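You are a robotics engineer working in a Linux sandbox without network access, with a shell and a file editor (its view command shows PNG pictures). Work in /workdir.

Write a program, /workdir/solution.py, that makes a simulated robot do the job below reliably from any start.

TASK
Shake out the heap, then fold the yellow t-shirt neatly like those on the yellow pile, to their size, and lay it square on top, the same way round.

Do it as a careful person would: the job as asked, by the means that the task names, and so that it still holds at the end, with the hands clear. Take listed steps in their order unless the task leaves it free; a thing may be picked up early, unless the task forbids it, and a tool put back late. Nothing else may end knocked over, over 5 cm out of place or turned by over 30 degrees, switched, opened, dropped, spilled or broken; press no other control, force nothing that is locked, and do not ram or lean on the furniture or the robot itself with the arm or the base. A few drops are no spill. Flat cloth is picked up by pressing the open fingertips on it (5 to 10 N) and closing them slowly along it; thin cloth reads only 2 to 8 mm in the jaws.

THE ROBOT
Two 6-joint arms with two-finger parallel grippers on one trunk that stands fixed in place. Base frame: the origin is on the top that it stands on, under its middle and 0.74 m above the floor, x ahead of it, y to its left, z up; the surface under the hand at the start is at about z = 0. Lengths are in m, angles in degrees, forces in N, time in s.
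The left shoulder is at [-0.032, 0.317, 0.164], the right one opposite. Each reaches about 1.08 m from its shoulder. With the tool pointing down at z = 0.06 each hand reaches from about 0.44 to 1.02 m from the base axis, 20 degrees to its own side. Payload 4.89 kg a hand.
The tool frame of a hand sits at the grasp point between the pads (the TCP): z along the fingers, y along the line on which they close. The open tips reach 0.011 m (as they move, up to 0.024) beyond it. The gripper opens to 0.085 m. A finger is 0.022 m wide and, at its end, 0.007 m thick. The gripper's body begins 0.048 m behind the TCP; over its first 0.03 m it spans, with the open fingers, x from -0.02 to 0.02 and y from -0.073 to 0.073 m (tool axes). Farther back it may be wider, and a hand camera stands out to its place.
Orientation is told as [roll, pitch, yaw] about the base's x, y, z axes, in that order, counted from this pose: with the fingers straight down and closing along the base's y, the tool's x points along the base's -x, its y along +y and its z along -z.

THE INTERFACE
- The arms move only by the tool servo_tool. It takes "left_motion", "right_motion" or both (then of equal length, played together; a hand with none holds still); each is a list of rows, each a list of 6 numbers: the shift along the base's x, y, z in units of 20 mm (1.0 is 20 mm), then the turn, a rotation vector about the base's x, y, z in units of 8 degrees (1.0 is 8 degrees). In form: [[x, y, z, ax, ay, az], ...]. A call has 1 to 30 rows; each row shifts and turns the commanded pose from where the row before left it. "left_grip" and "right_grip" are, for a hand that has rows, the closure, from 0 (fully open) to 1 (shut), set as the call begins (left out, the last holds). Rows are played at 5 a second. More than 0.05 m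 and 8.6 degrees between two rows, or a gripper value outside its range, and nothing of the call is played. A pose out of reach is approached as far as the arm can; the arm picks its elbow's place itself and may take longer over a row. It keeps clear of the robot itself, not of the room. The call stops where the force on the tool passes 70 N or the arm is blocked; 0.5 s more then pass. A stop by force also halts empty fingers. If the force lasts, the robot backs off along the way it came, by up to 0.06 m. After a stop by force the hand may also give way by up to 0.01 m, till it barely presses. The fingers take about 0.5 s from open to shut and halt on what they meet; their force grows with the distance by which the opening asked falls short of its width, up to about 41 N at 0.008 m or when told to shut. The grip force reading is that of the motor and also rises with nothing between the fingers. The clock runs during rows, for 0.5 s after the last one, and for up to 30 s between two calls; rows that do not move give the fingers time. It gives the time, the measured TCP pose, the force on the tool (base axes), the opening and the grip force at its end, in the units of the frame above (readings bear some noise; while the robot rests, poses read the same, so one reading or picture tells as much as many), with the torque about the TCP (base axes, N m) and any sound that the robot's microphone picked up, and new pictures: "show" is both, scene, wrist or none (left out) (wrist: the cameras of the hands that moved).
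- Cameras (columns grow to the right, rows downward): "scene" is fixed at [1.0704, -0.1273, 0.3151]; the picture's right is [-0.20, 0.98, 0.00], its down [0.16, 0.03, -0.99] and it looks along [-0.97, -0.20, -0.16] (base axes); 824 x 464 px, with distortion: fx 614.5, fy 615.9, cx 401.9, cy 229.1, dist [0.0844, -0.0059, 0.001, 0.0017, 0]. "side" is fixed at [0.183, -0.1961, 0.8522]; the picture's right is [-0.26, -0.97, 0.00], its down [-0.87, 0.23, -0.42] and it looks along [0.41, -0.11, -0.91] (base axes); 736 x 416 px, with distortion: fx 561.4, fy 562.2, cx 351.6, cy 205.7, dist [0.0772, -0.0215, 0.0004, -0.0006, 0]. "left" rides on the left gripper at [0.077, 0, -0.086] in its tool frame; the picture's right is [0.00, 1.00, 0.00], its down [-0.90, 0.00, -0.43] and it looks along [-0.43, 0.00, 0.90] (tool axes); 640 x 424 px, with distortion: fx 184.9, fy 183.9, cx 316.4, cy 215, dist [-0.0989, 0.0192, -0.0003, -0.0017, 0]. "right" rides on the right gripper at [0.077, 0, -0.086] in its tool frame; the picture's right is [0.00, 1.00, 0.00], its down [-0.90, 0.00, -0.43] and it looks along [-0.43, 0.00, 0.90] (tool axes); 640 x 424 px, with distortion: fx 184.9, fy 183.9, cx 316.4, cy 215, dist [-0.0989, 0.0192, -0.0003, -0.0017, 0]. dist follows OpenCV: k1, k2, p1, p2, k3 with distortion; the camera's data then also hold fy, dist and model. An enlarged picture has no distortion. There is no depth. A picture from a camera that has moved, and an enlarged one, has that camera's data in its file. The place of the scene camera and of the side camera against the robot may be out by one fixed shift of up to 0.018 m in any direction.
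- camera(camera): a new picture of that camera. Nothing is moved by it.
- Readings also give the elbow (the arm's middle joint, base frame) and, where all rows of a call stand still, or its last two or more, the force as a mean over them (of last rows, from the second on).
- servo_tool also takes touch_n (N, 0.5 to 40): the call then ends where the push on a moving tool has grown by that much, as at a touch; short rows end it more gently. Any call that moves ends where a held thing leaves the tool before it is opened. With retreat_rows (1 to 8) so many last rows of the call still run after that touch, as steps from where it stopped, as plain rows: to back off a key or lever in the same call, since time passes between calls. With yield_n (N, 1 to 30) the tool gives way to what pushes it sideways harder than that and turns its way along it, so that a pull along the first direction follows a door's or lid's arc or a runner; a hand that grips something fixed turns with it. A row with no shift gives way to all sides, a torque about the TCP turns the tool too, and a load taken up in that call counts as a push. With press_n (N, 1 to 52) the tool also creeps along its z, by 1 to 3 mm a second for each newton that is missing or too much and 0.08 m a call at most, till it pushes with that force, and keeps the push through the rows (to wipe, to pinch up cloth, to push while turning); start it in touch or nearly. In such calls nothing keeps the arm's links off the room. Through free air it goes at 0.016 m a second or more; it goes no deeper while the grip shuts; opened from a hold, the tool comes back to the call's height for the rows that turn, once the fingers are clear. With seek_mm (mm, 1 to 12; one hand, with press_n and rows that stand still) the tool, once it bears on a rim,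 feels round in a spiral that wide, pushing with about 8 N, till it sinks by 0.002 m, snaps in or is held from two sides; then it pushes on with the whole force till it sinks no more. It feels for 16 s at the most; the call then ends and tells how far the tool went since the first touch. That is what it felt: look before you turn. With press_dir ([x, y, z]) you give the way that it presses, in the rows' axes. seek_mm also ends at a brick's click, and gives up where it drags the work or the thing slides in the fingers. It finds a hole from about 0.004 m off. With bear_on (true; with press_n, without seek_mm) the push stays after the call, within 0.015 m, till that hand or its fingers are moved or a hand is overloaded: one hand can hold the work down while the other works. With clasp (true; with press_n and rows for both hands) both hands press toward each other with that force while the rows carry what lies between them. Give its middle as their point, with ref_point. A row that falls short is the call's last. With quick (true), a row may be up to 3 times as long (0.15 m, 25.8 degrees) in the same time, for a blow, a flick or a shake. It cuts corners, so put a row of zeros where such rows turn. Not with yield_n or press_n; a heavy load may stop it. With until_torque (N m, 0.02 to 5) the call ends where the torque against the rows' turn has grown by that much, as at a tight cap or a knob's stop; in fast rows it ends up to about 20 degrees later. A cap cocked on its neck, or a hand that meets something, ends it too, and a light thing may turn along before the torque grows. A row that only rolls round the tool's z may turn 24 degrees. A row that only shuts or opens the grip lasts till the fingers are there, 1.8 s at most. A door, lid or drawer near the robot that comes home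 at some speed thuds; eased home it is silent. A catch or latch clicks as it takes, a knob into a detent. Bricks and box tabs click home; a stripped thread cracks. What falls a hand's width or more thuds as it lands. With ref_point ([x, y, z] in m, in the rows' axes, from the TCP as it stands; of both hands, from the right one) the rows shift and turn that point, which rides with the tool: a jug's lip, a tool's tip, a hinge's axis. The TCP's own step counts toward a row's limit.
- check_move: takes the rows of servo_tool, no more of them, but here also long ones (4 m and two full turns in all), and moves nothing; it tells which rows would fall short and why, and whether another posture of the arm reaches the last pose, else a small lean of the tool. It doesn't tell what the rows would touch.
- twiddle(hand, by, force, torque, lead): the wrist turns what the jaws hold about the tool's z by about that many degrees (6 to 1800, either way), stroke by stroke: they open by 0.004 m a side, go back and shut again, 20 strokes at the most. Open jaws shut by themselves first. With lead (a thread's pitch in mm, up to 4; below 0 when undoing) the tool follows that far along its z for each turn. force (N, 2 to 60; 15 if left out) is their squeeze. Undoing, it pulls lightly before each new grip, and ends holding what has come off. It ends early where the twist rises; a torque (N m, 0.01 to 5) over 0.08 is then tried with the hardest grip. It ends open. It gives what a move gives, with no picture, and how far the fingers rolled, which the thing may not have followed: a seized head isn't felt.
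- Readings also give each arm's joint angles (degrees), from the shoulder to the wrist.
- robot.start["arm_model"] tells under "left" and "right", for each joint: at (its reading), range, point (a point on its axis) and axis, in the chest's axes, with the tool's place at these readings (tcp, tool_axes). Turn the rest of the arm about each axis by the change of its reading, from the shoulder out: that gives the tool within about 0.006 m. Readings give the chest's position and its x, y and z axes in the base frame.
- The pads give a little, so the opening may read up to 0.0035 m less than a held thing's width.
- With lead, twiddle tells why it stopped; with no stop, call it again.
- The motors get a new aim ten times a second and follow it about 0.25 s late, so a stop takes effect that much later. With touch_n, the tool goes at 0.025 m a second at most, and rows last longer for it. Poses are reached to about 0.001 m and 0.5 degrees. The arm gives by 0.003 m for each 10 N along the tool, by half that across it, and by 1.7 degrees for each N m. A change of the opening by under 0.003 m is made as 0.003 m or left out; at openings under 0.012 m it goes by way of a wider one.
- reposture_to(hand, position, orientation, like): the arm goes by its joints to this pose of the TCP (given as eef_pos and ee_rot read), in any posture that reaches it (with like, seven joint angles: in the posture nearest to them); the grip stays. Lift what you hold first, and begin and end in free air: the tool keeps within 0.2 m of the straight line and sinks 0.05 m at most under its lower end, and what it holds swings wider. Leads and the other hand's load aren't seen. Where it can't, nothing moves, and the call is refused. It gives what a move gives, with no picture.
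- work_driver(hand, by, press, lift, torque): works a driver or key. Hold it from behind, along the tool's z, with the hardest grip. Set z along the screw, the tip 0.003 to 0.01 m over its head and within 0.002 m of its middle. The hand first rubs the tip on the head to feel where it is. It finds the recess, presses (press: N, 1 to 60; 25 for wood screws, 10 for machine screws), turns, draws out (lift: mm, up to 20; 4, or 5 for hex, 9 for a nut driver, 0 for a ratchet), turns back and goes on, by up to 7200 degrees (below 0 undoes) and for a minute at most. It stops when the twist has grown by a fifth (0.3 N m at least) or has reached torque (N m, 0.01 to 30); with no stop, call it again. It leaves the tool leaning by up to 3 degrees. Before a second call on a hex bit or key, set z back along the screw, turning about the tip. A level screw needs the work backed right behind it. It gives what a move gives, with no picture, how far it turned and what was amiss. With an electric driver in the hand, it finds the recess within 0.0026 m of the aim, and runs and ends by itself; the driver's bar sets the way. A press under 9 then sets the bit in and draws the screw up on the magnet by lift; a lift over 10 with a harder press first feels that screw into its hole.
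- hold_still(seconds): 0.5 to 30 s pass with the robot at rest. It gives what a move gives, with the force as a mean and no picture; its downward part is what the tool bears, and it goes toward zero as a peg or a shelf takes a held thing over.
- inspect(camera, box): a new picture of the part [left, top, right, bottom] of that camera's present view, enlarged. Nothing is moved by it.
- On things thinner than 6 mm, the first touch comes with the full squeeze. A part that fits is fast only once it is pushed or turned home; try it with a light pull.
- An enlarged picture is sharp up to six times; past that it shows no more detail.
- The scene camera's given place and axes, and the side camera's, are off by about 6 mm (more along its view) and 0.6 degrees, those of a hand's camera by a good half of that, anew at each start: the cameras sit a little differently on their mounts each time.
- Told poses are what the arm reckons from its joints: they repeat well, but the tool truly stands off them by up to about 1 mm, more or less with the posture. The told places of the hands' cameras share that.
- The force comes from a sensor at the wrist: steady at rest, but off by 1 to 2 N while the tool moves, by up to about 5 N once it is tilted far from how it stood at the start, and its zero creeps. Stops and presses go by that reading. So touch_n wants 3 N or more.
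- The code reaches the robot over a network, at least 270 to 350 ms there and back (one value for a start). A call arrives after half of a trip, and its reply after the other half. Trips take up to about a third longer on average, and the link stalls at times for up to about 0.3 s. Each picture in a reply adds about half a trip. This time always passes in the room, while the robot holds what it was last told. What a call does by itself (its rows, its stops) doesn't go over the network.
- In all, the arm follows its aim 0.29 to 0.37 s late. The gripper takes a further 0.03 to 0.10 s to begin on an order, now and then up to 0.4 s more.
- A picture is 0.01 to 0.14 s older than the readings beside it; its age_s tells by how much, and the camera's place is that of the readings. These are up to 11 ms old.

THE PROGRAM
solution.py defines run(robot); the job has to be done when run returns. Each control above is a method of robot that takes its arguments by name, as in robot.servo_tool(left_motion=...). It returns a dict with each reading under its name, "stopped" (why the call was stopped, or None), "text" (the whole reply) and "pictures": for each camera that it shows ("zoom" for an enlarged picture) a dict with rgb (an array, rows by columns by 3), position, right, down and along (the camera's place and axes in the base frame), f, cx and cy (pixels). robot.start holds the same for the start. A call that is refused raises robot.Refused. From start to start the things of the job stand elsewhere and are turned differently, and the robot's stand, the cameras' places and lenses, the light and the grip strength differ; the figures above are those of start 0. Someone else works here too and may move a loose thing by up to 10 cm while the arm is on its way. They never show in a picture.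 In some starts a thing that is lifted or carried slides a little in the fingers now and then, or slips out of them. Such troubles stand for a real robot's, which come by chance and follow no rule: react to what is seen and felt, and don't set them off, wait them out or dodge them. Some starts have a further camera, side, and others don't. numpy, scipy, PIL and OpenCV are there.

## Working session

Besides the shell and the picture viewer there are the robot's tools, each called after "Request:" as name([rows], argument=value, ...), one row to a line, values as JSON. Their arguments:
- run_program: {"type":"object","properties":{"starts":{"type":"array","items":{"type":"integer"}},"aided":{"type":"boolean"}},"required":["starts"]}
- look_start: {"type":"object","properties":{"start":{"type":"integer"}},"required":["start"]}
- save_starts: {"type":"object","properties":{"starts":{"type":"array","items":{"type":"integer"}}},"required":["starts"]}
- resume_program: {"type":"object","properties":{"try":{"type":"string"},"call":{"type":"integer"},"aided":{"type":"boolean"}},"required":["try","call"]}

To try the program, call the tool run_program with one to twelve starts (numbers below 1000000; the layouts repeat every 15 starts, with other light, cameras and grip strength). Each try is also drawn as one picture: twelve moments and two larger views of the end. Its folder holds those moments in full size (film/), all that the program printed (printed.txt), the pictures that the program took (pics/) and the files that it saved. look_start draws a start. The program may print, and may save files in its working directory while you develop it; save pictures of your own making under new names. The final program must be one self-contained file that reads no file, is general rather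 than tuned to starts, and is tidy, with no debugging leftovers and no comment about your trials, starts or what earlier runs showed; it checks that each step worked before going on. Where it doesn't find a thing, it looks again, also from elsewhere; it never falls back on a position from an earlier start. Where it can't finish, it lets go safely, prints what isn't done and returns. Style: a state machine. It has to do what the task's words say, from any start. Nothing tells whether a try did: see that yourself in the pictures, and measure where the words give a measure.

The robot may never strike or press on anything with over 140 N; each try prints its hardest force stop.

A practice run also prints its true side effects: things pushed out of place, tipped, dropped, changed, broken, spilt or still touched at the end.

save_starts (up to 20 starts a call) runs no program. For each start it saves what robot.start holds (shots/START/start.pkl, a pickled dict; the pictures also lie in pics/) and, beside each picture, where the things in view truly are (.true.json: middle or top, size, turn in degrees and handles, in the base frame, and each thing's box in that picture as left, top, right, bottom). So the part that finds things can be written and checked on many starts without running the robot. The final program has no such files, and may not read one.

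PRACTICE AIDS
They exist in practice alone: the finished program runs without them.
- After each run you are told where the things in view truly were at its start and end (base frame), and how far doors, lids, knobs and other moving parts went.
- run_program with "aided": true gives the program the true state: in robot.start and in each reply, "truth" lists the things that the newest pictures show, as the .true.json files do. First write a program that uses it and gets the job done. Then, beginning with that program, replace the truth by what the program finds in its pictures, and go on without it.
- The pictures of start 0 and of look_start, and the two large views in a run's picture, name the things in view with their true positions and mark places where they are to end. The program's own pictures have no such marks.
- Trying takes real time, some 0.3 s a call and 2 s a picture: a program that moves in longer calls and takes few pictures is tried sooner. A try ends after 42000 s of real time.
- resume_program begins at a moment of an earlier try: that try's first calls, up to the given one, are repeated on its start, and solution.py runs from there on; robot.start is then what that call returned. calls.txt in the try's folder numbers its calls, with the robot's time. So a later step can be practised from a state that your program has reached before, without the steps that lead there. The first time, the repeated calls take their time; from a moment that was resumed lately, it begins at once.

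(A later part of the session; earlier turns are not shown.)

View /workdir/runs/024_start174/film.png

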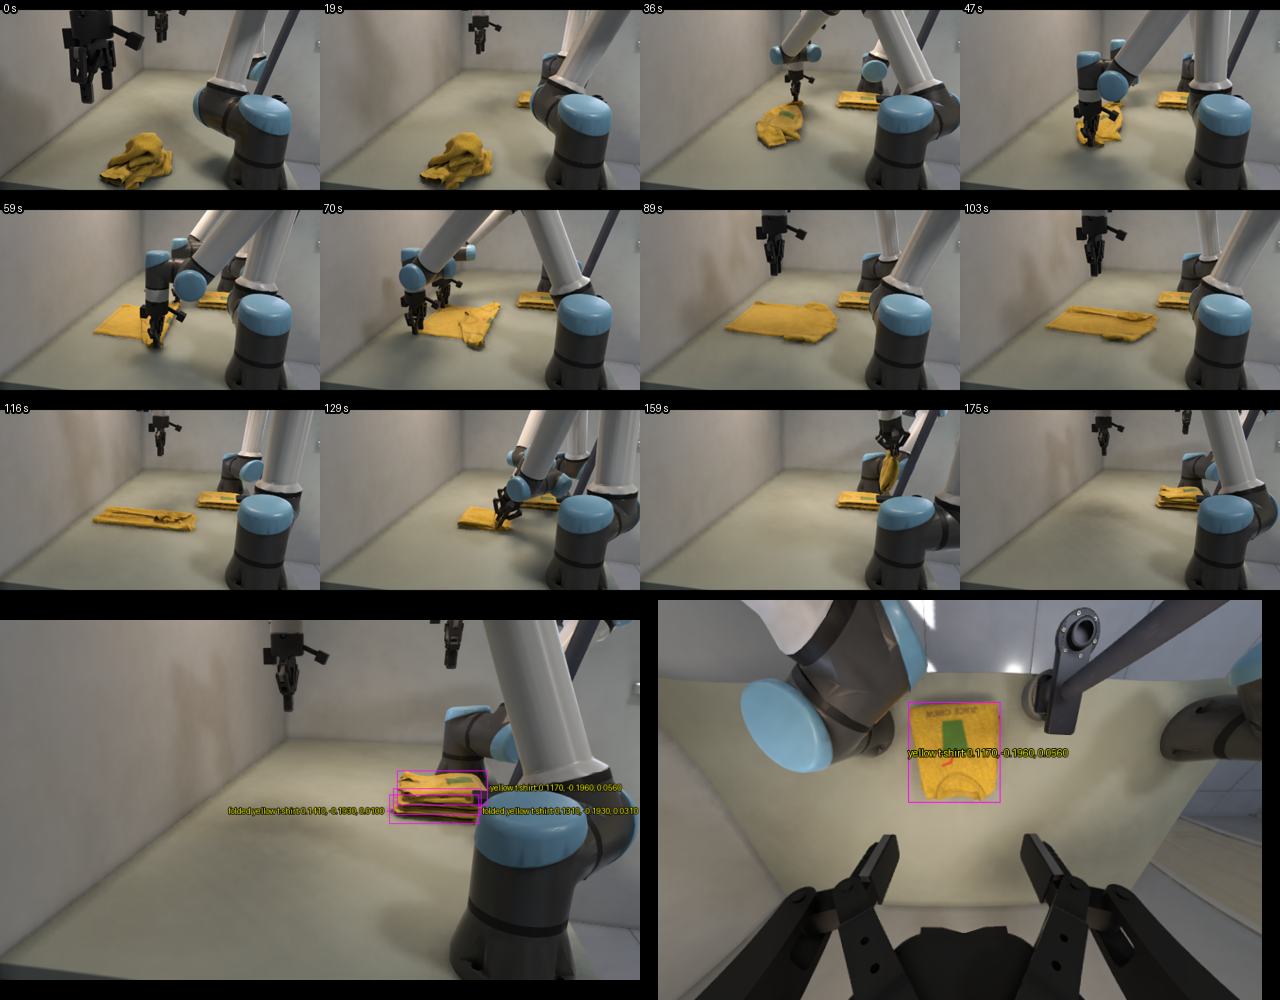

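```bash
cd /workdir; for s in 172 176; do echo == $s; awk '/^== STACK/{c++} c==1' runs/024_start$s/log.txt | grep -v "TRUTH\|left behind" | cut -c1-250; done; echo == 167;  awk '/^== STACK/{c++} c==1' runs/024_start167/log.txt | grep -v "left behind" | grep -v "TRUTH {'name': 'yellow" | cut -c1-250 | head -70
```

```text
== 172
== STACK 146.8
#52 t=153.4  l=[0.42,0.101,0.279] [0,0,0] w=0.0324 F=[0,0,0] r=[0.237,0.012,0.453] [0,0,0] w=0.0852 F=[0,0,0]
#53 inspect
   collar 0.0018 [0.0074, 0.0105] 1.8916
   packet 0.232 [0.185, 0.187, 0.185, 0.185, 0.19] 0.9434
#54 t=156.3  l=[0.419,0.101,0.279] [0,0,0] w=0.0324 F=[0,0,0] r=[0.024,-0.176,0.362] [0,0,0] w=0.0852 F=[0,0,0]
#55 inspect
pile again (array([ 0.0152, -0.1754]), 167.5, 0.18, 0.216)
#56 t=164.4  l=[0.192,0.087,0.027] [10,0,-92] w=0.0483 F=[0,0,7] r=[0.188,-0.058,0.026] [-10,0,88] w=0.0492 F=[-2,0,10]
#57 t=170.3  l=[0.193,0.087,0.031] [11,0,-92] w=0.0075 F=[1,0,9] r=[0.189,-0.058,0.028] [-10,0,88] w=0.0048 F=[2,0,9]
#58 t=172.7  l=[0.306,0.085,0.114] [0,0,-92] w=0.0069 F=[0,-1,0] r=[0.302,-0.063,0.114] [0,0,88] w=0.0045 F=[0,0,0]
#59 t=178.3  l=[0.02,-0.048,0.281] [-12,26,-105] w=0.0069 F=[1,0,1] r=[0.014,-0.186,0.283] [12,-23,76] w=0.0045 F=[0,0,-1]
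   TEXT ["right hand out of reach, approached as far as the arm can: row 21 (row 21: the arm can't take that pose from this posture; short by 0.019 m and 3.0 degrees)"]
!! TROUBLE Trouble('the left arm fell short')
#60 t=179.4  l=[0.01,-0.053,0.28] [-13,28,-106] w=0.0069 F=[1,0,1] r=[0.012,-0.185,0.282] [12,-23,76] w=0.0045 F=[0,1,-2]
   TEXT ["right hand out of reach, approached as far as the arm can: row 1 (row 1: the arm can't take that pose from this posture; short by 0.02 m and 3.0 degrees)"]
#61 t=181.2  l=[0.012,-0.062,0.296] [-13,28,-106] w=0.0315 F=[1,1,1] r=[0.012,-0.185,0.284] [12,-23,76] w=0.0324 F=[0,1,-2]
   TEXT ["right hand out of reach, approached as far as the arm can: row 3 (row 3: the arm can't take that pose from this posture; short by 0.016 m and 0.0 degrees)"]
== 176
== STACK 165.8
#61 t=171.7  l=[0.332,0.063,0.452] [0,0,0] w=0.0853 F=[0,0,0] r=[0.418,-0.1,0.279] [0,0,0] w=0.0325 F=[-1,0,-1]
#62 inspect
   collar 0.0021 [0.0026, 0.0108] 1.0419
   packet 0.2527 [0.19, 0.195, 0.193, 0.19, 0.19] 0.9295
#63 t=174.8  l=[0.42,0.1,0.278] [0,0,0] w=0.0853 F=[0,0,0] r=[0.146,-0.184,0.362] [0,-1,0] w=0.0853 F=[-1,-1,-1]
#64 inspect
pile again (array([ 0.1385, -0.1834]), -173.0, 0.186, 0.222)
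#65 t=185.8  l=[0.27,0.128,0.024] [10,0,-82] w=0.0493 F=[-1,-1,7] r=[0.289,-0.001,0.025] [-10,0,98] w=0.0496 F=[-2,0,6]
#66 t=191.8  l=[0.271,0.128,0.028] [11,0,-82] w=0.0049 F=[0,-1,10] r=[0.29,-0.001,0.028] [-10,-1,99] w=0.0061 F=[0,2,9]
#67 t=194.2  l=[0.383,0.145,0.114] [0,0,-82] w=0.0041 F=[0,-1,0] r=[0.403,0.015,0.112] [0,0,99] w=0.0035 F=[-1,0,-1]
#68 t=201.1  l=[-0.004,-0.114,0.289] [0,0,-83] w=0.0035 F=[0,0,0] r=[0.01,-0.244,0.288] [0,0,97] w=0.0035 F=[0,0,-1]
#69 t=202.9  l=[-0.007,-0.117,0.255] [9,8,-84] w=0.0035 F=[0,0,0] r=[0.006,-0.248,0.239] [-12,-12,97] w=0.0035 F=[-2,1,-1]
   TEXT ["left hand out of reach, approached as far as the arm can: row 4 (row 4: the arm would meet the robot's body; short by 0.012 m and 4.0 degrees)"]
!! TROUBLE Trouble('the left arm fell short')
#70 t=204.1  l=[-0.007,-0.117,0.255] [9,8,-84] w=0.0035 F=[0,0,0] r=[0.006,-0.249,0.233] [-14,-13,97] w=0.0035 F=[-2,2,-1]
   TEXT ["left hand out of reach, approached as far as the arm can: row 1 (row 1: the arm would meet the robot's body; short by 0.013 m and 5.0 degrees)"]
#71 t=206.2  l=[-0.012,-0.122,0.314] [9,8,-84] w=0.0316 F=[0,0,0] r=[-0.001,-0.258,0.292] [-14,-14,97] w=0.0316 F=[-2,1,-1]
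== 167
== STACK 145.0
   TRUTH {'name': 'folded yellow t-shirt','centre': [0.12,-0.236,0.031],'size': [0.189,0.229,0.021],'yaw': -96.0,'tilt': 0,'foot_top_z': [0.021,0.042]}
#53 t=150.6  l=[0.325,0.011,0.452] [0,0,0] w=0.0852 F=[0,0,0] r=[0.419,-0.101,0.279] [0,0,0] w=0.0316 F=[-1,0,-1]
#54 inspect
   TRUTH {'name': 'folded yellow t-shirt','centre': [0.12,-0.236,0.031],'size': [0.189,0.229,0.021],'yaw': -96.0,'tilt': 0,'foot_top_z': [0.021,0.042]}
   collar 0.002 [-0.0055, 0.0194] 0.7417
   packet 0.2453 [0.184, 0.187, 0.189, 0.192, 0.193] 0.9333
   TRUTH {'name': 'folded yellow t-shirt','centre': [0.12,-0.236,0.031],'size': [0.189,0.229,0.021],'yaw': -96.0,'tilt': 0,'foot_top_z': [0.021,0.042]}
#55 t=154.3  l=[0.419,0.101,0.279] [0,0,0] w=0.0852 F=[0,0,0] r=[0.176,-0.161,0.356] [-13,7,-3] w=0.0848 F=[0,0,0]
#56 inspect
   TRUTH {'name': 'folded yellow t-shirt','centre': [0.12,-0.236,0.031],'size': [0.189,0.229,0.021],'yaw': -96.0,'tilt': 0,'foot_top_z': [0.021,0.042]}
pile again (array([ 0.1187, -0.2416]), 173.2, 0.19, 0.225)
   TRUTH {'name': 'folded yellow t-shirt','centre': [0.12,-0.236,0.031],'size': [0.189,0.229,0.021],'yaw': -96.0,'tilt': 0,'foot_top_z': [0.021,0.042]}
#57 t=164.2  l=[0.291,0.096,0.026] [10,0,-96] w=0.0491 F=[-1,0,9] r=[0.278,-0.03,0.027] [-10,0,84] w=0.0485 F=[-2,0,8]
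   TRUTH {'name': 'folded yellow t-shirt','centre': [0.12,-0.236,0.031],'size': [0.189,0.229,0.021],'yaw': -96.0,'tilt': 0,'foot_top_z': [0.021,0.042]}
#58 t=170.1  l=[0.292,0.095,0.028] [10,0,-96] w=0.0041 F=[0,-1,9] r=[0.279,-0.029,0.029] [-11,0,84] w=0.0071 F=[0,1,10]
   TRUTH {'name': 'folded yellow t-shirt','centre': [0.12,-0.236,0.031],'size': [0.189,0.229,0.021],'yaw': -96.0,'tilt': 0,'foot_top_z': [0.021,0.042]}
#59 t=172.4  l=[0.405,0.084,0.112] [0,0,-96] w=0.0036 F=[0,-2,0] r=[0.39,-0.044,0.113] [0,0,84] w=0.0065 F=[-1,1,0]
   TRUTH {'name': 'folded yellow t-shirt','centre': [0.12,-0.236,0.031],'size': [0.189,0.229,0.021],'yaw': -96.0,'tilt': 0,'foot_top_z': [0.021,0.042]}
#60 t=179.1  l=[0.006,-0.144,0.272] [-15,0,-97] w=0.0036 F=[0,-1,0] r=[-0.016,-0.27,0.274] [0,0,83] w=0.0065 F=[0,1,0]
   TRUTH {'name': 'folded yellow t-shirt','centre': [0.122,-0.237,0.031],'size': [0.189,0.229,0.021],'yaw': -96.0,'tilt': 0,'foot_top_z': [0.021,0.042]}
#61 t=184.4  l=[0.21,-0.171,0.07] [-46,-10,-86] w=0.0032 F=[-1,-3,1] r=[0.194,-0.299,0.072] [46,11,94] w=0.0065 F=[-1,2,1]
   TRUTH {'name': 'folded yellow t-shirt','centre': [0.176,-0.241,0.031],'size': [0.189,0.229,0.021],'yaw': -98.0,'tilt': 0,'foot_top_z': [0.021,0.041]}
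#62 t=187.3  l=[0.27,-0.178,0.116] [-46,-10,-86] w=0.0325 F=[0,-2,0] r=[0.254,-0.306,0.117] [46,10,94] w=0.0325 F=[0,1,-1]
   TRUTH {'name': 'folded yellow t-shirt','centre': [0.202,-0.186,0.031],'size': [0.189,0.229,0.021],'yaw': -95.0,'tilt': 0,'foot_top_z': [0.021,0.042]}
#63 t=191.2  l=[0.211,-0.165,0.12] [-18,-27,-84] w=0.0 F=[0,-1,0] r=[0.201,-0.294,0.118] [33,25,99] w=0.0 F=[0,0,-1]
== CHECK 191.2
   TRUTH {'name': 'folded yellow t-shirt','centre': [0.202,-0.186,0.031],'size': [0.189,0.229,0.021],'yaw': -95.0,'tilt': 0,'foot_top_z': [0.021,0.042]}
#64 t=197.1  l=[0.499,-0.1,0.278] [0,0,0] w=0.0 F=[0,-1,0] r=[0.174,-0.162,0.356] [-13,7,-3] w=0.0852 F=[0,0,0]
#65 inspect
   TRUTH {'name': 'folded yellow t-shirt','centre': [0.202,-0.186,0.031],'size': [0.189,0.229,0.021],'yaw': -95.0,'tilt': 0,'foot_top_z': [0.021,0.042]}
   check [-0.0113, -0.0677, 0.0563, -0.0732] -0.0137 0.0507 0.1509 0.8354 1.2617
== SHAKE 197.1
   TRUTH {'name': 'folded yellow t-shirt','centre': [0.202,-0.186,0.031],'size': [0.189,0.229,0.021],'yaw': -95.0,'tilt': 0,'foot_top_z': [0.021,0.042]}
#66 t=198.8  l=[0.499,-0.099,0.278] [0,0,0] w=0.0 F=[0,0,0] r=[0.174,-0.162,0.356] [-13,7,-3] w=0.0852 F=[0,0,0]
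#67 inspect
   TRUTH {'name': 'folded yellow t-shirt','centre': [0.202,-0.186,0.031],'size': [0.189,0.229,0.021],'yaw': -95.0,'tilt': 0,'foot_top_z': [0.021,0.042]}
#68 t=205.2  l=[0.126,-0.11,0.033] [0,1,25] w=0.058 F=[-2,2,29] r=[0.199,-0.801,0.279] [0,0,0] w=0.0852 F=[-1,0,0]
#69 t=206.7  l=[0.124,-0.107,0.027] [0,1,25] w=0.0612 F=[-3,2,10] r=[0.199,-0.801,0.279] [0,0,0] w=0.0852 F=[-1,0,0]
#70 t=208.8 stopped in row 1 (left hand): the held thing left the tool; the commanded pose is now the  l=[0.125,-0.107,0.033] [0,1,25] w=0.0568 F=[0,2,12] r=[0.199,-0.801,0.279] [0,0,0] w=0.0852 F=[-1,0,0]
!! TROUBLE Trouble('stopped in row 1 (left hand): the held thing left the tool; the commanded pose is now the measured one')
   TRUTH {'name': 'folded yellow t-shirt','centre': [0.226,-0.189,0.031],'size': [0.189,0.229,0.021],'yaw': -83.0,'tilt': 0,'foot_top_z': [0.02,0.042]}
#71 t=212.1  l=[0.125,-0.107,0.09] [0,1,25] w=0.032 F=[0,0,0] r=[0.199,-0.801,0.279] [0,0,0] w=0.0852 F=[-1,0,0]
== SHAKE 212.1
   TRUTH {'name': 'folded yellow t-shirt','centre': [0.226,-0.189,0.031],'size': [0.189,0.229,0.021],'yaw': -83.0,'tilt': 0,'foot_top_z': [0.021,0.042]}
#72 t=214.3  l=[0.176,-0.16,0.354] [-13,7,-3] w=0.0852 F=[0,-1,0] r=[0.2,-0.8,0.279] [0,0,0] w=0.0852 F=[0,0,-1]
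#73 inspect
   TRUTH {'name': 'folded yellow t-shirt','centre': [0.226,-0.189,0.031],'size': [0.189,0.229,0.021],'yaw': -83.0,'tilt': 0,'foot_top_z': [0.021,0.042]}
   TRUTH {'name': 'folded yellow t-shirt','centre': [0.226,-0.189,0.03],'size': [0.189,0.229,0.021],'yaw': -83.0,'tilt': 0,'foot_top_z': [0.02,0.041]}
#74 t=217.7 stopped in row 10 (left hand): the force on the tool passed its limit at 70 N (the reading l=[0.135,-0.115,0.062] [0,0,43] w=0.0473 F=[0,1,1] r=[0.2,-0.8,0.28] [0,0,0] w=0.0852 F=[-1,0,-1]
!! TROUBLE Trouble('stopped in row 10 (left hand): the force on the tool passed its limit at 70 N (the readings are from after the stop); the commanded pose is now the measured one')
== SHAKE 217.7
   TRUTH {'name': 'folded yellow t-shirt','centre': [0.226,-0.189,0.031],'size': [0.189,0.229,0.021],'yaw': -83.0,'tilt': 0,'foot_top_z': [0.021,0.042]}
#75 t=220.3  l=[0.176,-0.16,0.357] [-13,7,-3] w=0.0852 F=[0,-1,0] r=[0.2,-0.8,0.28] [0,0,0] w=0.0852 F=[-1,0,0]
#76 inspect
   TRUTH {'name': 'folded yellow t-shirt','centre': [0.226,-0.189,0.031],'size': [0.189,0.229,0.021],'yaw': -83.0,'tilt': 0,'foot_top_z': [0.021,0.042]}
   TRUTH {'name': 'folded yellow t-shirt','centre': [0.219,-0.179,0.029],'size': [0.189,0.229,0.021],'yaw': -83.0,'tilt': 0,'foot_top_z': [0.018,0.039]}
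#77 t=223.6  l=[0.136,-0.113,0.04] [1,0,35] w=0.0553 F=[-2,8,48] r=[0.2,-0.8,0.28] [0,0,0] w=0.0852 F=[0,0,0]
!! TROUBLE Trouble('the left arm fell short')
== SHAKE 223.6
   TRUTH {'name': 'folded yellow t-shirt','centre': [0.228,-0.189,0.031],'size': [0.189,0.229,0.021],'yaw': -83.0,'tilt': 0,'foot_top_z': [0.021,0.042]}
#78 t=226.4  l=[0.176,-0.16,0.34] [-14,7,-3] w=0.0852 F=[0,-1,0] r=[0.2,-0.8,0.28] [0,0,0] w=0.0852 F=[0,0,0]
!! TROUBLE Trouble('the left arm fell short')
== SHAKE 226.4
   TRUTH {'name': 'folded yellow t-shirt','centre': [0.228,-0.189,0.031],'size': [0.189,0.229,0.021],'yaw': -83.0,'tilt': 0,'foot_top_z': [0.021,0.042]}
#79 t=227.6  l=[0.177,-0.16,0.357] [-13,7,-3] w=0.0852 F=[0,-1,0] r=[0.2,-0.8,0.279] [0,0,0] w=0.0852 F=[0,0,0]
#80 inspect
   TRUTH {'name': 'folded yellow t-shirt','centre': [0.228,-0.189,0.031],'size': [0.189,0.229,0.021],'yaw': -83.0,'tilt': 0,'foot_top_z': [0.021,0.042]}
   TRUTH {'name': 'folded yellow t-shirt','centre': [0.228,-0.189,0.03],'size': [0.189,0.229,0.021],'yaw': -83.0,'tilt': 0,'foot_top_z': [0.02,0.041]}
#81 t=231.7 stopped in row 10 (left hand): the force on the tool passed its limit at 70 N (the reading l=[0.139,-0.116,0.062] [0,0,38] w=0.0473 F=[0,0,1] r=[0.2,-0.8,0.279] [0,0,0] w=0.0852 F=[-1,0,0]
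```

```bash
cd /workdir; ls . src tools; grep -l check_move src/* tools/* runs/*/solution.py 2>/dev/null | head -20; grep -h -i -m6 "would\|all rows\|can be reached\|reach" runs/00[3-6]*/log.txt runs/00[3-6]*/printed.txt runs/01[0-3]*/log.txt 2>/dev/null | cut -c1-420 | head -30
```

```text
.:
log.txt
pics
prog
prog_v1
runs
shots
solution.py
src
start0
tools
view

src:
arm.py
base0.py
base1.py
base2.py
c1.py
e1.py
e10.py
e11.py
e12.py
e13.py
e2.py
e3.py
e4.py
e5.py
e6.py
e7.py
e8.py
e9.py
lib3.py
prim3.py
prim4.py
see.py

tools:
build.py
d2.py
dry.py
geo.py
k1.py
m10.py
m2.py
m3.py
m4.py
m5.py
m6.py
m7.py
m8.py
m9.py
mont.py
p1.py
rooms.pkl
s3.py
sv.py
t1.py
src/c1.py
runs/011_start14/solution.py
left hand out of reach, approached as far as the arm can: row 18 (row 18: the arm would meet the robot's body; short by 0.004 m and 0.0 degrees)
left [0.4, 0.3, 0.4] [-0.25184, -0.04089, -0.41883, 0.03726, -0.07044, -0.03673] 'every row is in reach'
right [0.4, -0.3, 0.4] [-0.4544, 0.05145, -0.39128, -0.02353, 0.02099, 0.32479] "right hand would fall short: row 28, 29, 30 (row 28: the arm would meet the robot's body; short by 0.011 m and 2.0 degrees; no clear posture reaches the last pose from here; it does with the tool turned by [-3.0, -15.0, 2.0] degrees about the base axes)"
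left [0.4, 0.3, 0.4] [-0.51176, -0.48548, -0.28576, -0.06213, 0.03802, 0.00846] 'every row is in reach'
right [0.4, -0.3, 0.4] [-0.44695, 0.69303, -0.39842, 0.02634, 0.01713, 0.24442] 'every row is in reach'
left [0.4, 0.3, 0.4] [-0.21041, -0.81906, -0.27939, 0.09247, -0.00783, 0.17986] 'left hand would fall short: row 28, 29, 30 (row 28: the arm would meet the other arm; short by 0.004 m and 0.0 degrees; no clear posture reaches the last pose from here; it does with the tool turned by [-11.0, -10.0, -2.0] degrees about the base axes)'
right [0.4, -0.3, 0.4] [0.14757, 0.67514, 0.08013, 0.06233, -0.05112, -0.19514] 'every row is in reach'
```

```bash
cd /workdir; wc -l prog/*.py; cat prog/a_geo.py prog/b_room.py
```

```text
  113 prog/a_geo.py
  288 prog/b_room.py
  144 prog/c_arms.py
  386 prog/d_see.py
  214 prog/e_plans.py
  276 prog/f_job.py
   54 prog/z_dev.py
   47 prog/z_exp.py
 1522 total
"""Shakes out a heaped t-shirt, folds it like those on the pile and lays it on top.

A state machine (Job, at the end) looks at the cloth after every step and picks
the next one from what it sees. Lengths are in m, angles in degrees.
"""
import itertools
import math
from collections import Counter, namedtuple
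from contextlib import suppress
from enum import Enum, auto

import cv2
import numpy as np
from numpy.linalg import norm
from scipy import ndimage
from scipy.spatial.transform import Rotation

HANDS = ('left', 'right')
OTHER = {'left': 'right', 'right': 'left'}
SIDE = {'left': 1.0, 'right': -1.0}
AHEAD = np.array([1.0, 0.0])
UP = np.array([0.0, 0.0, 1.0])
DOWN = np.diag([-1.0, 1.0, -1.0])  # tool axes with the fingers straight down
OPEN = 0.085                       # widest opening of the jaws
TIP = 0.024                        # from the TCP to the shut fingertips
EMPTY = 0.0008                     # shut jaws that read less hold nothing
THICK = 0.016                      # and those that read more hold more than a pinch of cloth


class Trouble(Exception):
    """A step did not go as planned."""


# ---------------------------------------------------------------- geometry

def unit(v):
    return np.asarray(v, float) / max(norm(v), 1e-9)


def at(xy, z):
    return np.array([xy[0], xy[1], z], float)


def perp(d):
    return np.array([-d[1], d[0]])


def heading(d):
    return math.degrees(math.atan2(d[1], d[0]))


def way(angle):
    return np.array([math.cos(math.radians(angle)), math.sin(math.radians(angle))])


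def swing(d, e):
    """The shortest turn from direction d to direction e."""
    return (heading(e) - heading(d) + 180) % 360 - 180


def turning(vector):
    return Rotation.from_rotvec(vector, degrees=True).as_matrix()


def spin(angle):
    return turning(UP * angle)


def lean(d, angle):
    """The turn that moves the wrist towards d."""
    return turning(at(perp(unit(d)), 0) * angle)


def jaws(d):
    """Tool axes that point down and close along d."""
    return spin(heading(d) - 90) @ DOWN


def pose(xy, z, axes):
    """The TCP pose that has the shut fingertips at a point."""
    return at(xy, z) - TIP * axes[:, 2], axes


class Frame:
    """Shirt coordinates on the table: u across, v from the collar towards the hem."""

    def __init__(self, origin, down):
        self.o = np.asarray(origin, float)
        self.v = unit(down)
        self.u = -perp(self.v)

    def __call__(self, u, v):
        return self.o + np.multiply.outer(u, self.u) + np.multiply.outer(v, self.v)

    def of(self, xy):
        return (np.asarray(xy) - self.o) @ np.array([self.u, self.v]).T


class Pile(namedtuple('Pile', 'frame width length height print_at')):
    """The top shirt of the pile; its frame starts at the collar."""

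    @property
    def middle(self):
        return self.frame(0, self.length / 2)

    def corners(self, grow=0.0):
        u = np.array([-1, 1, 1, -1]) * (self.width / 2 + grow)
        return self.frame(u, self.length / 2 + np.array([-1, -1, 1, 1]) * (self.length / 2 + grow))

    def beside(self, xy):
        """How far points lie outside the pile, seen from above."""
        half = np.array([self.width, self.length]) / 2
        return norm(np.maximum(abs(self.frame.of(xy) - [0, half[1]]) - half, 0), axis=-1)
# ---------------------------------------------------------------- room for the arms
# A path is a list of waypoints. A waypoint maps a hand to its (position, axes) and may also
# give "step", the longest row on the way there, "leg", its part of the path, and "care",
# how much it matters there that both tools lean as planned.

BASES = {hand: np.array([0.06, 0.42 * SIDE[hand]]) for hand in HANDS}
BALLS = [3, 3, 8, 4, 8, 4, 3, 5, 2, 3, 2]  # per link, from the base to the fingers
RADII = np.repeat([.06, .06, .05, .056, .04, .042, .042, .043, .024, .028, .016], BALLS)
UPPER_ARM, ELBOW, WRIST, FINGERS = 6, 14, 26, 43  # where their balls begin
MAST = np.array([[[0, 0, 0.02], [0, 0, 0.07]]
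                 + [[-0.3 * t, 0, 0.1 + t] for t in np.arange(20) * 0.04]])
MAST_RADII = np.array([0.055] * 2 + [0.024] * 20)
LEANS = np.array([(a, b) for a in range(-45, 46, 15) for b in range(-45, 46, 15)
                  if math.hypot(a, b) < 50])  # about the tool's x and y
LEANINGS = turning(np.c_[LEANS, np.zeros(len(LEANS))])

PARKS = [(0.42, 0.3), (0.42, 0.48), (0.42, 0.1), (0.35, 0.68), (0.2, 0.8), (0.5, -0.1)]  # of the left hand
LENS = np.array([0.077, 0, -0.086])  # a hand's camera in its tool frame

Plan = namedtuple('Plan', 'cost path hands')


class Edge(namedtuple('Edge', 'normal distance wall')):
    """An edge of the table."""

    def beyond(self, xy):
        return xy @ self.normal - self.distance


def posture(hand, p, axes):
    """For TCP poses: the reserve of reach and joint range, and balls that cover the arm."""
    mirror = np.array([1.0, -SIDE[hand], 1.0])
    p, x, z = p * mirror, axes[:, :, 0] * mirror, axes[:, :, 2] * mirror
    y = np.cross(z, x)
    shoulder = at(BASES['right'], 0.164) + 0 * p
    wrist3 = p - 0.242 * z
    d = wrist3 - shoulder
    pan = np.arctan2(d[:, 1], d[:, 0]) - np.arcsin(0.134 / np.maximum(norm(d[:, :2], axis=1), 0.135))
    out = np.stack([np.cos(pan), np.sin(pan), 0 * pan], 1)
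    n = np.cross(UP, out)
    a = np.cross(z, n)
    a /= np.maximum(norm(a, axis=1, keepdims=True), 1e-6)
    wrist2 = wrist3 - 0.1 * a
    wrist1 = wrist2 - 0.134 * n
    d = wrist1 - shoulder
    span = norm(d, axis=1)
    bend = np.arccos(np.clip((span ** 2 - 0.425 ** 2 - 0.392 ** 2) / (2 * 0.425 * 0.392), -1, 1))
    lift = np.arctan2((d * out).sum(1), d[:, 2]) - np.arccos(
        np.clip((span ** 2 + 0.425 ** 2 - 0.392 ** 2) / (2 * span * 0.425), -1, 1))
    elbow = shoulder + 0.425 * (np.sin(lift)[:, None] * out + np.cos(lift)[:, None] * UP)
    pitch = lift + bend + np.arctan2(a[:, 2], (a * out).sum(1))
    yaw = np.arcsin(np.clip((z * n).sum(1), -1, 1))
    roll = np.arctan2((y * a).sum(1), -(x * a).sum(1))
    spare = np.array([[160], [160], [55], [65], [165]]) - np.degrees(
        [abs(pan), bend, -pitch, abs(yaw), abs(roll)])
    links = [(shoulder - 0.12 * UP, shoulder + 0.02 * UP),
             (shoulder + 0.06 * n, shoulder + 0.158 * n),
             (shoulder + 0.138 * n, elbow + 0.138 * n),
             (elbow - 0.012 * n, elbow + 0.147 * n),
             (elbow + 0.007 * n, wrist1 + 0.007 * n),
             (wrist1 - 0.013 * n, wrist2),
             (wrist2 - 0.01 * a, wrist3 + 0.01 * a),
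             (wrist3 - 0.02 * z, p - 0.085 * z),
             (p + 0.045 * x - 0.105 * z, p + 0.08 * x - 0.095 * z),
             (p - 0.06 * z - 0.035 * y, p - 0.06 * z + 0.035 * y),
             (p - 0.012 * y, p + 0.012 * y)]
    balls = [u[:, None] + (v - u)[:, None] * np.linspace(0, 1, count)[:, None]
             for (u, v), count in zip(links, BALLS)]
    return np.minimum(0.805 - span, 0.003 * spare.min(0)), np.concatenate(balls, 1) * mirror


def gap(a, radii_a, b, radii_b):
    """The least gap between two sets of balls, pose by pose."""
    square = (a * a).sum(2)[:, :, None] + (b * b).sum(2)[:, None] - 2 * a @ b.transpose(0, 2, 1)
    return (np.sqrt(np.maximum(square, 0)) - radii_a[:, None] - radii_b).min((1, 2))


def between_arms(left, right):
    return gap(left, RADII, right, RADII) - 0.012


def sight(eye, targets, balls):
    """The least gap between the lines of sight to the targets and the first balls of an arm."""
    rays = (targets - eye)[:, None]
    t = np.clip(((balls - eye) * rays).sum(2) / (rays * rays).sum(2), 0, 1)
    return (norm(eye + t[..., None] * rays - balls, axis=2) - RADII[:len(balls)]).min()


def sample(path, step, turn):
    """Poses along a path for each hand of its first waypoint; later ones may leave a hand out."""
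    now = {hand: path[0][hand] for hand in HANDS if hand in path[0]}
    points = {hand: [p[None]] for hand, (p, _) in now.items()}
    turns = {hand: [axes[None]] for hand, (_, axes) in now.items()}
    for waypoint in path[1:]:
        goal = {hand: waypoint.get(hand, now[hand]) for hand in now}
        moves = {hand: (goal[hand][0] - p,
                        Rotation.from_matrix(goal[hand][1] @ axes.T).as_rotvec(degrees=True))
                 for hand, (p, axes) in now.items()}
        longest = min(step, waypoint.get('step', step))
        count = max(1, *(math.ceil(max(norm(shift) / longest, norm(twist) / turn) - 1e-6)
                         for shift, twist in moves.values()))
        t = np.arange(1, count + 1)[:, None] / count
        for hand, (shift, twist) in moves.items():
            points[hand].append(now[hand][0] + t * shift)
            turns[hand].append(turning(t * twist) @ now[hand][1])
        now = goal
    return {hand: (np.concatenate(points[hand]), np.concatenate(turns[hand])) for hand in now}


def poses_of(waypoint):
    return {hand: waypoint[hand] for hand in HANDS if hand in waypoint}


def raised(waypoint, height):
    return {hand: (p + UP * height, axes) for hand, (p, axes) in poses_of(waypoint).items()}


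def leg(plan, name):
    return [waypoint for waypoint in plan.path if waypoint.get('leg') == name]


class Room:
    """What stands round the arms, and paths that keep clear of it."""

    def __init__(self):
        self.edges = []
        self.pile = None

    def on_table(self, xy):
        """How far points lie within the table's edges."""
        return -np.max([edge.beyond(xy) for edge in self.edges], 0)

    def off_walls(self, xy):
        return np.min([-edge.beyond(xy) + (not edge.wall) for edge in self.edges]
                      + [np.ones(xy.shape[:-1])], 0)

    def clearance(self, hand, p, axes):
        """The room that one arm has to spare at each pose, and its balls."""
        reserve, balls = posture(hand, p, axes)
        moving, radii = balls[:, UPPER_ARM:], RADII[UPPER_ARM:]
        spare = [reserve,
                 gap(balls[:, :ELBOW], RADII[:ELBOW], balls[:, WRIST:], RADII[WRIST:]) - 0.05,
                 gap(moving, radii, MAST, MAST_RADII) - 0.02,
                 (balls[:, UPPER_ARM:FINGERS, 2] - RADII[UPPER_ARM:FINGERS]).min(1) + 0.01,
                 (self.off_walls(moving[..., :2]) - radii).min(1) - 0.022]
        if self.pile:
            above = np.maximum(moving[..., 2] - self.pile.height, 0)
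            spare.append((np.hypot(self.pile.beside(moving[..., :2]), above) - radii).min(1))
        return np.min(spare, 0), balls

    def margin(self, path):
        """The least room along a path of both hands; below zero it can't be played."""
        bare = [poses_of(waypoint) for waypoint in path]
        spare, balls = zip(*(self.clearance(hand, *poses)
                             for hand, poses in sample(bare, 0.06, 20).items()))
        return min(np.min(spare), between_arms(*balls).min())

    def ease(self, path):
        """Leans the tools about their tips where the arms need the room; gives cost and path.

        The first waypoint is a pinch: there they may only lean about the line of closing.
        """
        if self.margin(path) > 0.008:
            return 0.0, path
        dense = [path[0]]
        for waypoint in path[1:]:
            poses = sample([dense[-1], poses_of(waypoint)], 0.1, 40)
            dense += [{**waypoint, **{hand: (p[i], axes[i]) for hand, (p, axes) in poses.items()}}
                      for i in range(1, len(poses['left'][0]))]
        size = norm(LEANS, axis=1)
        change = norm(LEANS[:, None] - LEANS, axis=2)
        change = 1e-4 * change + 1e-5 * change ** 2
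        pinching = np.where((LEANS[:, 0] == 0) & (size <= 30), 4e-4 * size ** 2, 9.0)
        total, trail = pinching[:, None] + pinching, []
        for waypoint in dense:
            leant, spare, balls = {}, {}, {}
            for hand in HANDS:
                p, axes = waypoint[hand]
                options = axes @ LEANINGS
                leant[hand] = (p + TIP * (axes[:, 2] - options[:, :, 2]), options)
                spare[hand], balls[hand] = self.clearance(hand, *leant[hand])
            i, j = np.nonzero(np.logical_and.outer(
                *(spare[hand] > min(0, spare[hand].max() - 0.01) for hand in HANDS)))
            room = np.full(total.shape, -0.2)
            room[i, j] = np.minimum(between_arms(balls['left'][i], balls['right'][j]),
                                    np.minimum(spare['left'][i], spare['right'][j]))
            hop = change if trail else np.where(change > 0, 99.0, 0.0)
            first = total[:, None, :] + hop[:, :, None]
            second = first.min(0)[:, :, None] + hop
            trail.append((first.argmin(0), second.argmin(1), leant))
            ahead = np.cross(UP, unit(waypoint['left'][0] - waypoint['right'][0]))
            uneven = abs(np.subtract.outer(*(leant[hand][1][:, :, 2] @ ahead for hand in HANDS)))
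            care = waypoint.get('care', 0)
            total = (second.min(1) + (5e-5 + 2e-4 * care) * (size[:, None] + size) + 0.2 * care * uneven
                     + 3 * np.maximum(0.01 - room, 0) + (room < 0.002))
        i, j = np.unravel_index(total.argmin(), total.shape)
        for waypoint, (first, second, leant) in reversed(list(enumerate(trail))):
            dense[waypoint] = {**dense[waypoint], **{hand: (leant[hand][0][k], leant[hand][1][k])
                                                     for hand, k in zip(HANDS, (i, j))}}
            j = second[i, j]
            i = first[i, j]
        return 0.1 * total.min(), dense

    def choose(self, plans, tries=3):
        """The cheapest of the plans that has room, its tools leant as needed, or None."""
        def promise(plan):
            return (plan.cost + max(0.01 - self.margin(plan.path), 0)
                    + max(0.004 - self.margin(plan.path[:1]), 0))

        best = None
        for n, plan in enumerate(sorted(plans, key=promise)[:3 * tries]):
            if best and (n >= tries or best.cost <= plan.cost + 0.001):
                break
            cost, path = self.ease(plan.path)
            cost += plan.cost
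            if (not best or cost < best.cost) and self.margin(path) > 0:
                best = Plan(cost, path, plan.hands)
        return best

    def parks(self, hand):
        """Poses where an idle hand has room to wait, and its arm's balls at each."""
        p = np.array([(x, y * SIDE[hand], 0.28) for x, y in PARKS])
        spare, balls = self.clearance(hand, p, np.tile(DOWN, (len(p), 1, 1)))
        return [((p[i], DOWN), balls[i]) for i in np.nonzero(spare >= min(0.01, spare.max()))[0]]

    def parked(self, path):
        """The path, with a place out of the way for a hand that it leaves idle."""
        for hand in set(HANDS) - set(path[0]):
            busy = posture(OTHER[hand], *sample(path, 0.06, 20)[OTHER[hand]])[1]
            park, _ = max(self.parks(hand),
                          key=lambda park: min(between_arms(busy, park[1][None]).min(), 0.06))
            path = [{**path[0], hand: park}] + path[1:]
        return path

    def lookout(self, now, xy, height, targets):
        """A hand and a waypoint from which its camera looks down on the targets past both arms."""
        options = []
        for hand, yaw, shift in itertools.product(
                HANDS, (0, 45, -45), [(0, 0)] + [0.12 * way(a) for a in range(0, 360, 60)]):
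            eye = at(xy - 0.15 * height * way(yaw) + shift, height)
            axes = Rotation.align_vectors([at(xy, 0) - eye], [at(0.15 * way(yaw), -1)])[0].as_matrix()
            axes = axes @ spin(yaw) @ DOWN
            p = eye - axes @ LENS
            spare, own = self.clearance(hand, p[None], axes[None])
            for park, other in self.parks(OTHER[hand]) if spare[0] > 0.005 else ():
                clear = min(sight(eye, targets, own[0, :WRIST]), sight(eye, targets, other), 0.02)
                cost = (norm(shift) + 0.002 * abs(yaw) - 10 * clear + 0.02 * norm(p - now[hand][0])
                        + 0.02 * norm(park[0] - now[OTHER[hand]][0]))
                if between_arms(own, other[None])[0] > 0.01:
                    options.append((cost, hand, {hand: (p, axes), OTHER[hand]: park}))
        if not options:
            raise Trouble('no place to look from')
        return min(options, key=lambda option: option[0])[1:]

    def route(self, start, goal):
        """A path through free air between two waypoints, or None."""
        def high(waypoint):
            return {hand: (at(p, max(p[2], 0.14)), axes) for hand, (p, axes) in waypoint.items()}

        goal = {**start, **goal}
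        a, b = high(start), high(goal)
        home = {hand: (np.array([0.42, 0.28 * SIDE[hand], 0.25]), DOWN) for hand in HANDS}
        half = {hand: ((a[hand][0] + b[hand][0]) / 2, spin(-30 * SIDE[hand]) @ DOWN) for hand in HANDS}
        vias = [[]] + [[{hand: b[hand]}] for hand in HANDS]
        for stop in (half, home):
            vias += [[stop]] + [[{**b, hand: stop[hand]}] for hand in HANDS]
            vias += [[{hand: stop[hand]}, {OTHER[hand]: b[OTHER[hand]]}] for hand in HANDS]
        vias += [[{hand: home[hand]}, home] + last for hand in HANDS
                 for last in ([], [{'left': b['left']}], [{'right': b['right']}])]
        ends = min(self.margin([a]), self.margin([b])) - 0.002
        margins = []
        for via in vias:
            margins.append(self.margin([a] + via + [b]))
            if margins[-1] > min(ends, 0.035):
                break
        if max(margins) < min(ends, 0.004) - 0.01:
            return None
        return without_stops(start, [a] + vias[np.argmax(margins)] + [b, goal])


def without_stops(start, path):
    now, moving = dict(start), []
    for waypoint in path:
        if any(norm(p - now[hand][0]) + norm(axes - now[hand][1]) > 1e-3
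               for hand, (p, axes) in waypoint.items()):
            moving.append(waypoint)
        now.update(waypoint)
    return moving
```

```bash
cd /workdir; cat prog/c_arms.py
```

```text
# ---------------------------------------------------------------- moving

ROW = np.array([0.02] * 3 + [8.0] * 3)  # the units of a row
ZOOM = [130, 10, 502, 256]              # the part of a hand's picture above its fingers


class Arms:
    """The two arms: where they have been told to be, and the moves that handle cloth."""

    def __init__(self, robot, room):
        self.robot, self.room, self.last = robot, room, robot.start
        self.aim = self.poses()
        self.plan = None  # the plan of the cloth that is being held

    def poses(self):
        return {hand: (np.array(self.last[hand + '_eef_pos']), Rotation.from_euler(
            'xyz', self.last[hand + '_ee_rot'], degrees=True).as_matrix() @ DOWN) for hand in HANDS}

    def force(self, hand):
        return np.array(self.last[hand + '_force'])

    def width(self, hand):
        return self.last[hand + '_grip_width']

    def call(self, rows, grip, **options):
        """One call of rows, each a shift and a turn, with the jaws' openings by hand."""
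        aim = dict(self.aim)
        for hand in rows:
            options[hand + '_motion'] = (rows[hand] / ROW).tolist()
            if hand in grip:
                options[hand + '_grip'] = 1 - grip[hand] / OPEN
            for row in rows[hand]:
                aim[hand] = (aim[hand][0] + row[:3], turning(row[3:]) @ aim[hand][1])
        self.last = self.robot.servo_tool(**options)
        log_call(self.last)
        self.aim = self.poses()
        if self.last['stopped']:
            if 'touch_n' not in options:
                raise Trouble(self.last['stopped'])
            return
        for hand, (p, axes) in aim.items():
            now, force = self.aim[hand][0], self.force(hand)
            if hand in rows and 'press_n' in options:
                self.aim[hand] = (now - UP * 0.0003 * force[2], axes)
            elif norm(p - now) > 0.015 or norm(axes - self.aim[hand][1]) > 0.15:
                raise Trouble(f'the {hand} arm fell short')
            elif norm(p - now) < 0.004 or norm(force) > 2.5:
                self.aim[hand] = (p, axes)

    def go(self, path, grip=(), **options):
        """Plays a path from where the hands are."""
        start = {hand: self.aim[hand] for hand in HANDS
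                 if hand in grip or any(hand in waypoint for waypoint in path)}
        rows = {hand: np.c_[np.diff(p, axis=0), Rotation.from_matrix(
            axes[1:] @ axes[:-1].transpose(0, 2, 1)).as_rotvec(degrees=True)]
            for hand, (p, axes) in sample([start] + (path or [{}]), 0.049, 8.5).items()}
        count = max(map(len, rows.values()), default=0)
        for first in range(0, count, 30):
            self.call({hand: rows[hand][first:first + 30] for hand in rows}, grip,
                      **(options if first + 30 >= count else {}))

    def shift(self, hands, shifts, grip=(), **options):
        self.call(dict.fromkeys(hands, np.c_[shifts, np.zeros((len(shifts), 3))]), grip, **options)

    def travel(self, goal, grip=(), then=(), **options):
        """Goes through free air to a waypoint, and from there along a path."""
        path = self.room.route(self.aim, goal)
        if path is None:
            raise Trouble('no free way')
        self.go(path + list(then), grip, **options)

    def pinch(self, plan, width, force=7):
        """Presses the open fingertips on the cloth at the start of a plan and shuts them."""
        if not plan:
            raise Trouble('no room for the arms')
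        hands, start = plan.hands, poses_of(plan.path[0])
        shorter = np.interp(width, [0.02, 0.047, 0.065], [0.0002, 0.003, 0.0065])
        touching = {hand: (p + shorter * axes[:, 2] + UP * (abs(axes[2, :2]) @ (0.011, width / 2)),
                           axes) for hand, (p, axes) in start.items() if hand in hands}
        self.travel({**start, **raised(touching, 0.05)}, dict.fromkeys(hands, width),
                    [raised(touching, 0.008), raised(touching, -0.0012)])
        self.plan = plan
        for _ in range(5):
            if all(3 < self.force(hand)[2] < 14 for hand in hands):
                break
            self.shift(hands, np.zeros((3, 3)), press_n=force, press_dir=[0, 0, -1])
        self.shift(hands, np.zeros((1, 3)), dict.fromkeys(hands, 0), press_n=force, press_dir=[0, 0, -1])
        self.check_hold()

    def check_hold(self):
        if not all(EMPTY < self.width(hand) < THICK for hand in self.plan.hands):
            raise Trouble('the cloth is not in the fingers')

    def follow(self, name, **options):
        """Takes the cloth along one leg of its plan."""
        self.go(leg(self.plan, name), **options)
        self.check_hold()

    def shake(self, d, strokes):
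        stroke = at(d, 0)
        self.shift(self.plan.hands, [stroke / 2] + [-stroke, stroke] * (strokes - 1)
                   + [-stroke, stroke / 2], quick=True)
        self.check_hold()

    def stretch(self, most):
        """Pulls the hands apart until the cloth is taut; the rest of the plan keeps that width."""
        span = self.aim['left'][0] - self.aim['right'][0]
        row = np.r_[0.005 * unit(span), 0, 0, 0]
        self.call({hand: np.tile(row * SIDE[hand], (round(most / 0.01), 1)) for hand in HANDS}, (),
                  touch_n=3.5)
        self.check_hold()
        more = (norm(self.aim['left'][0] - self.aim['right'][0]) - norm(span) - 0.012) / 2
        for waypoint in leg(self.plan, 'lay'):
            for hand in HANDS:
                p, axes = waypoint[hand]
                waypoint[hand] = (p + more * SIDE[hand] * unit(span), axes)

    def release(self, path=None):
        """Opens the jaws and draws them off the cloth, along a path or else backwards."""
        hands, self.plan = self.plan.hands, None
        back = {hand: (p - 0.018 * axes[:, 2], axes) for hand, (p, axes) in self.aim.items()
                if hand in hands}
        clear = {hand: (p - 0.017 * axes[:, 2] + 0.025 * UP, axes) for hand, (p, axes) in back.items()}
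        self.go([{}, {}] + (path or [back, clear]), dict.fromkeys(hands, 0.032))

    def put_back(self):
        """Takes held cloth back the way it came, and lets go of it."""
        if not self.plan:
            return
        path = self.plan.path
        reached = np.argmin([sum(norm(p - self.aim[hand][0]) for hand, (p, _) in poses_of(w).items())
                             for w in path])
        try:
            if reached:
                self.go(path[reached:0:-1] + [{**raised(path[0], 0.012), 'step': 0.02}])
        finally:
            self.release()

    def look(self, xy, height, targets):
        """An enlarged picture from above a point, with no arm in the way to the targets."""
        hand, goal = self.room.lookout(self.aim, xy, height, targets)
        self.travel(goal, {hand: OPEN})
        log_call(None)
        return self.robot.inspect(camera=hand, box=ZOOM)['pictures']['zoom']
```

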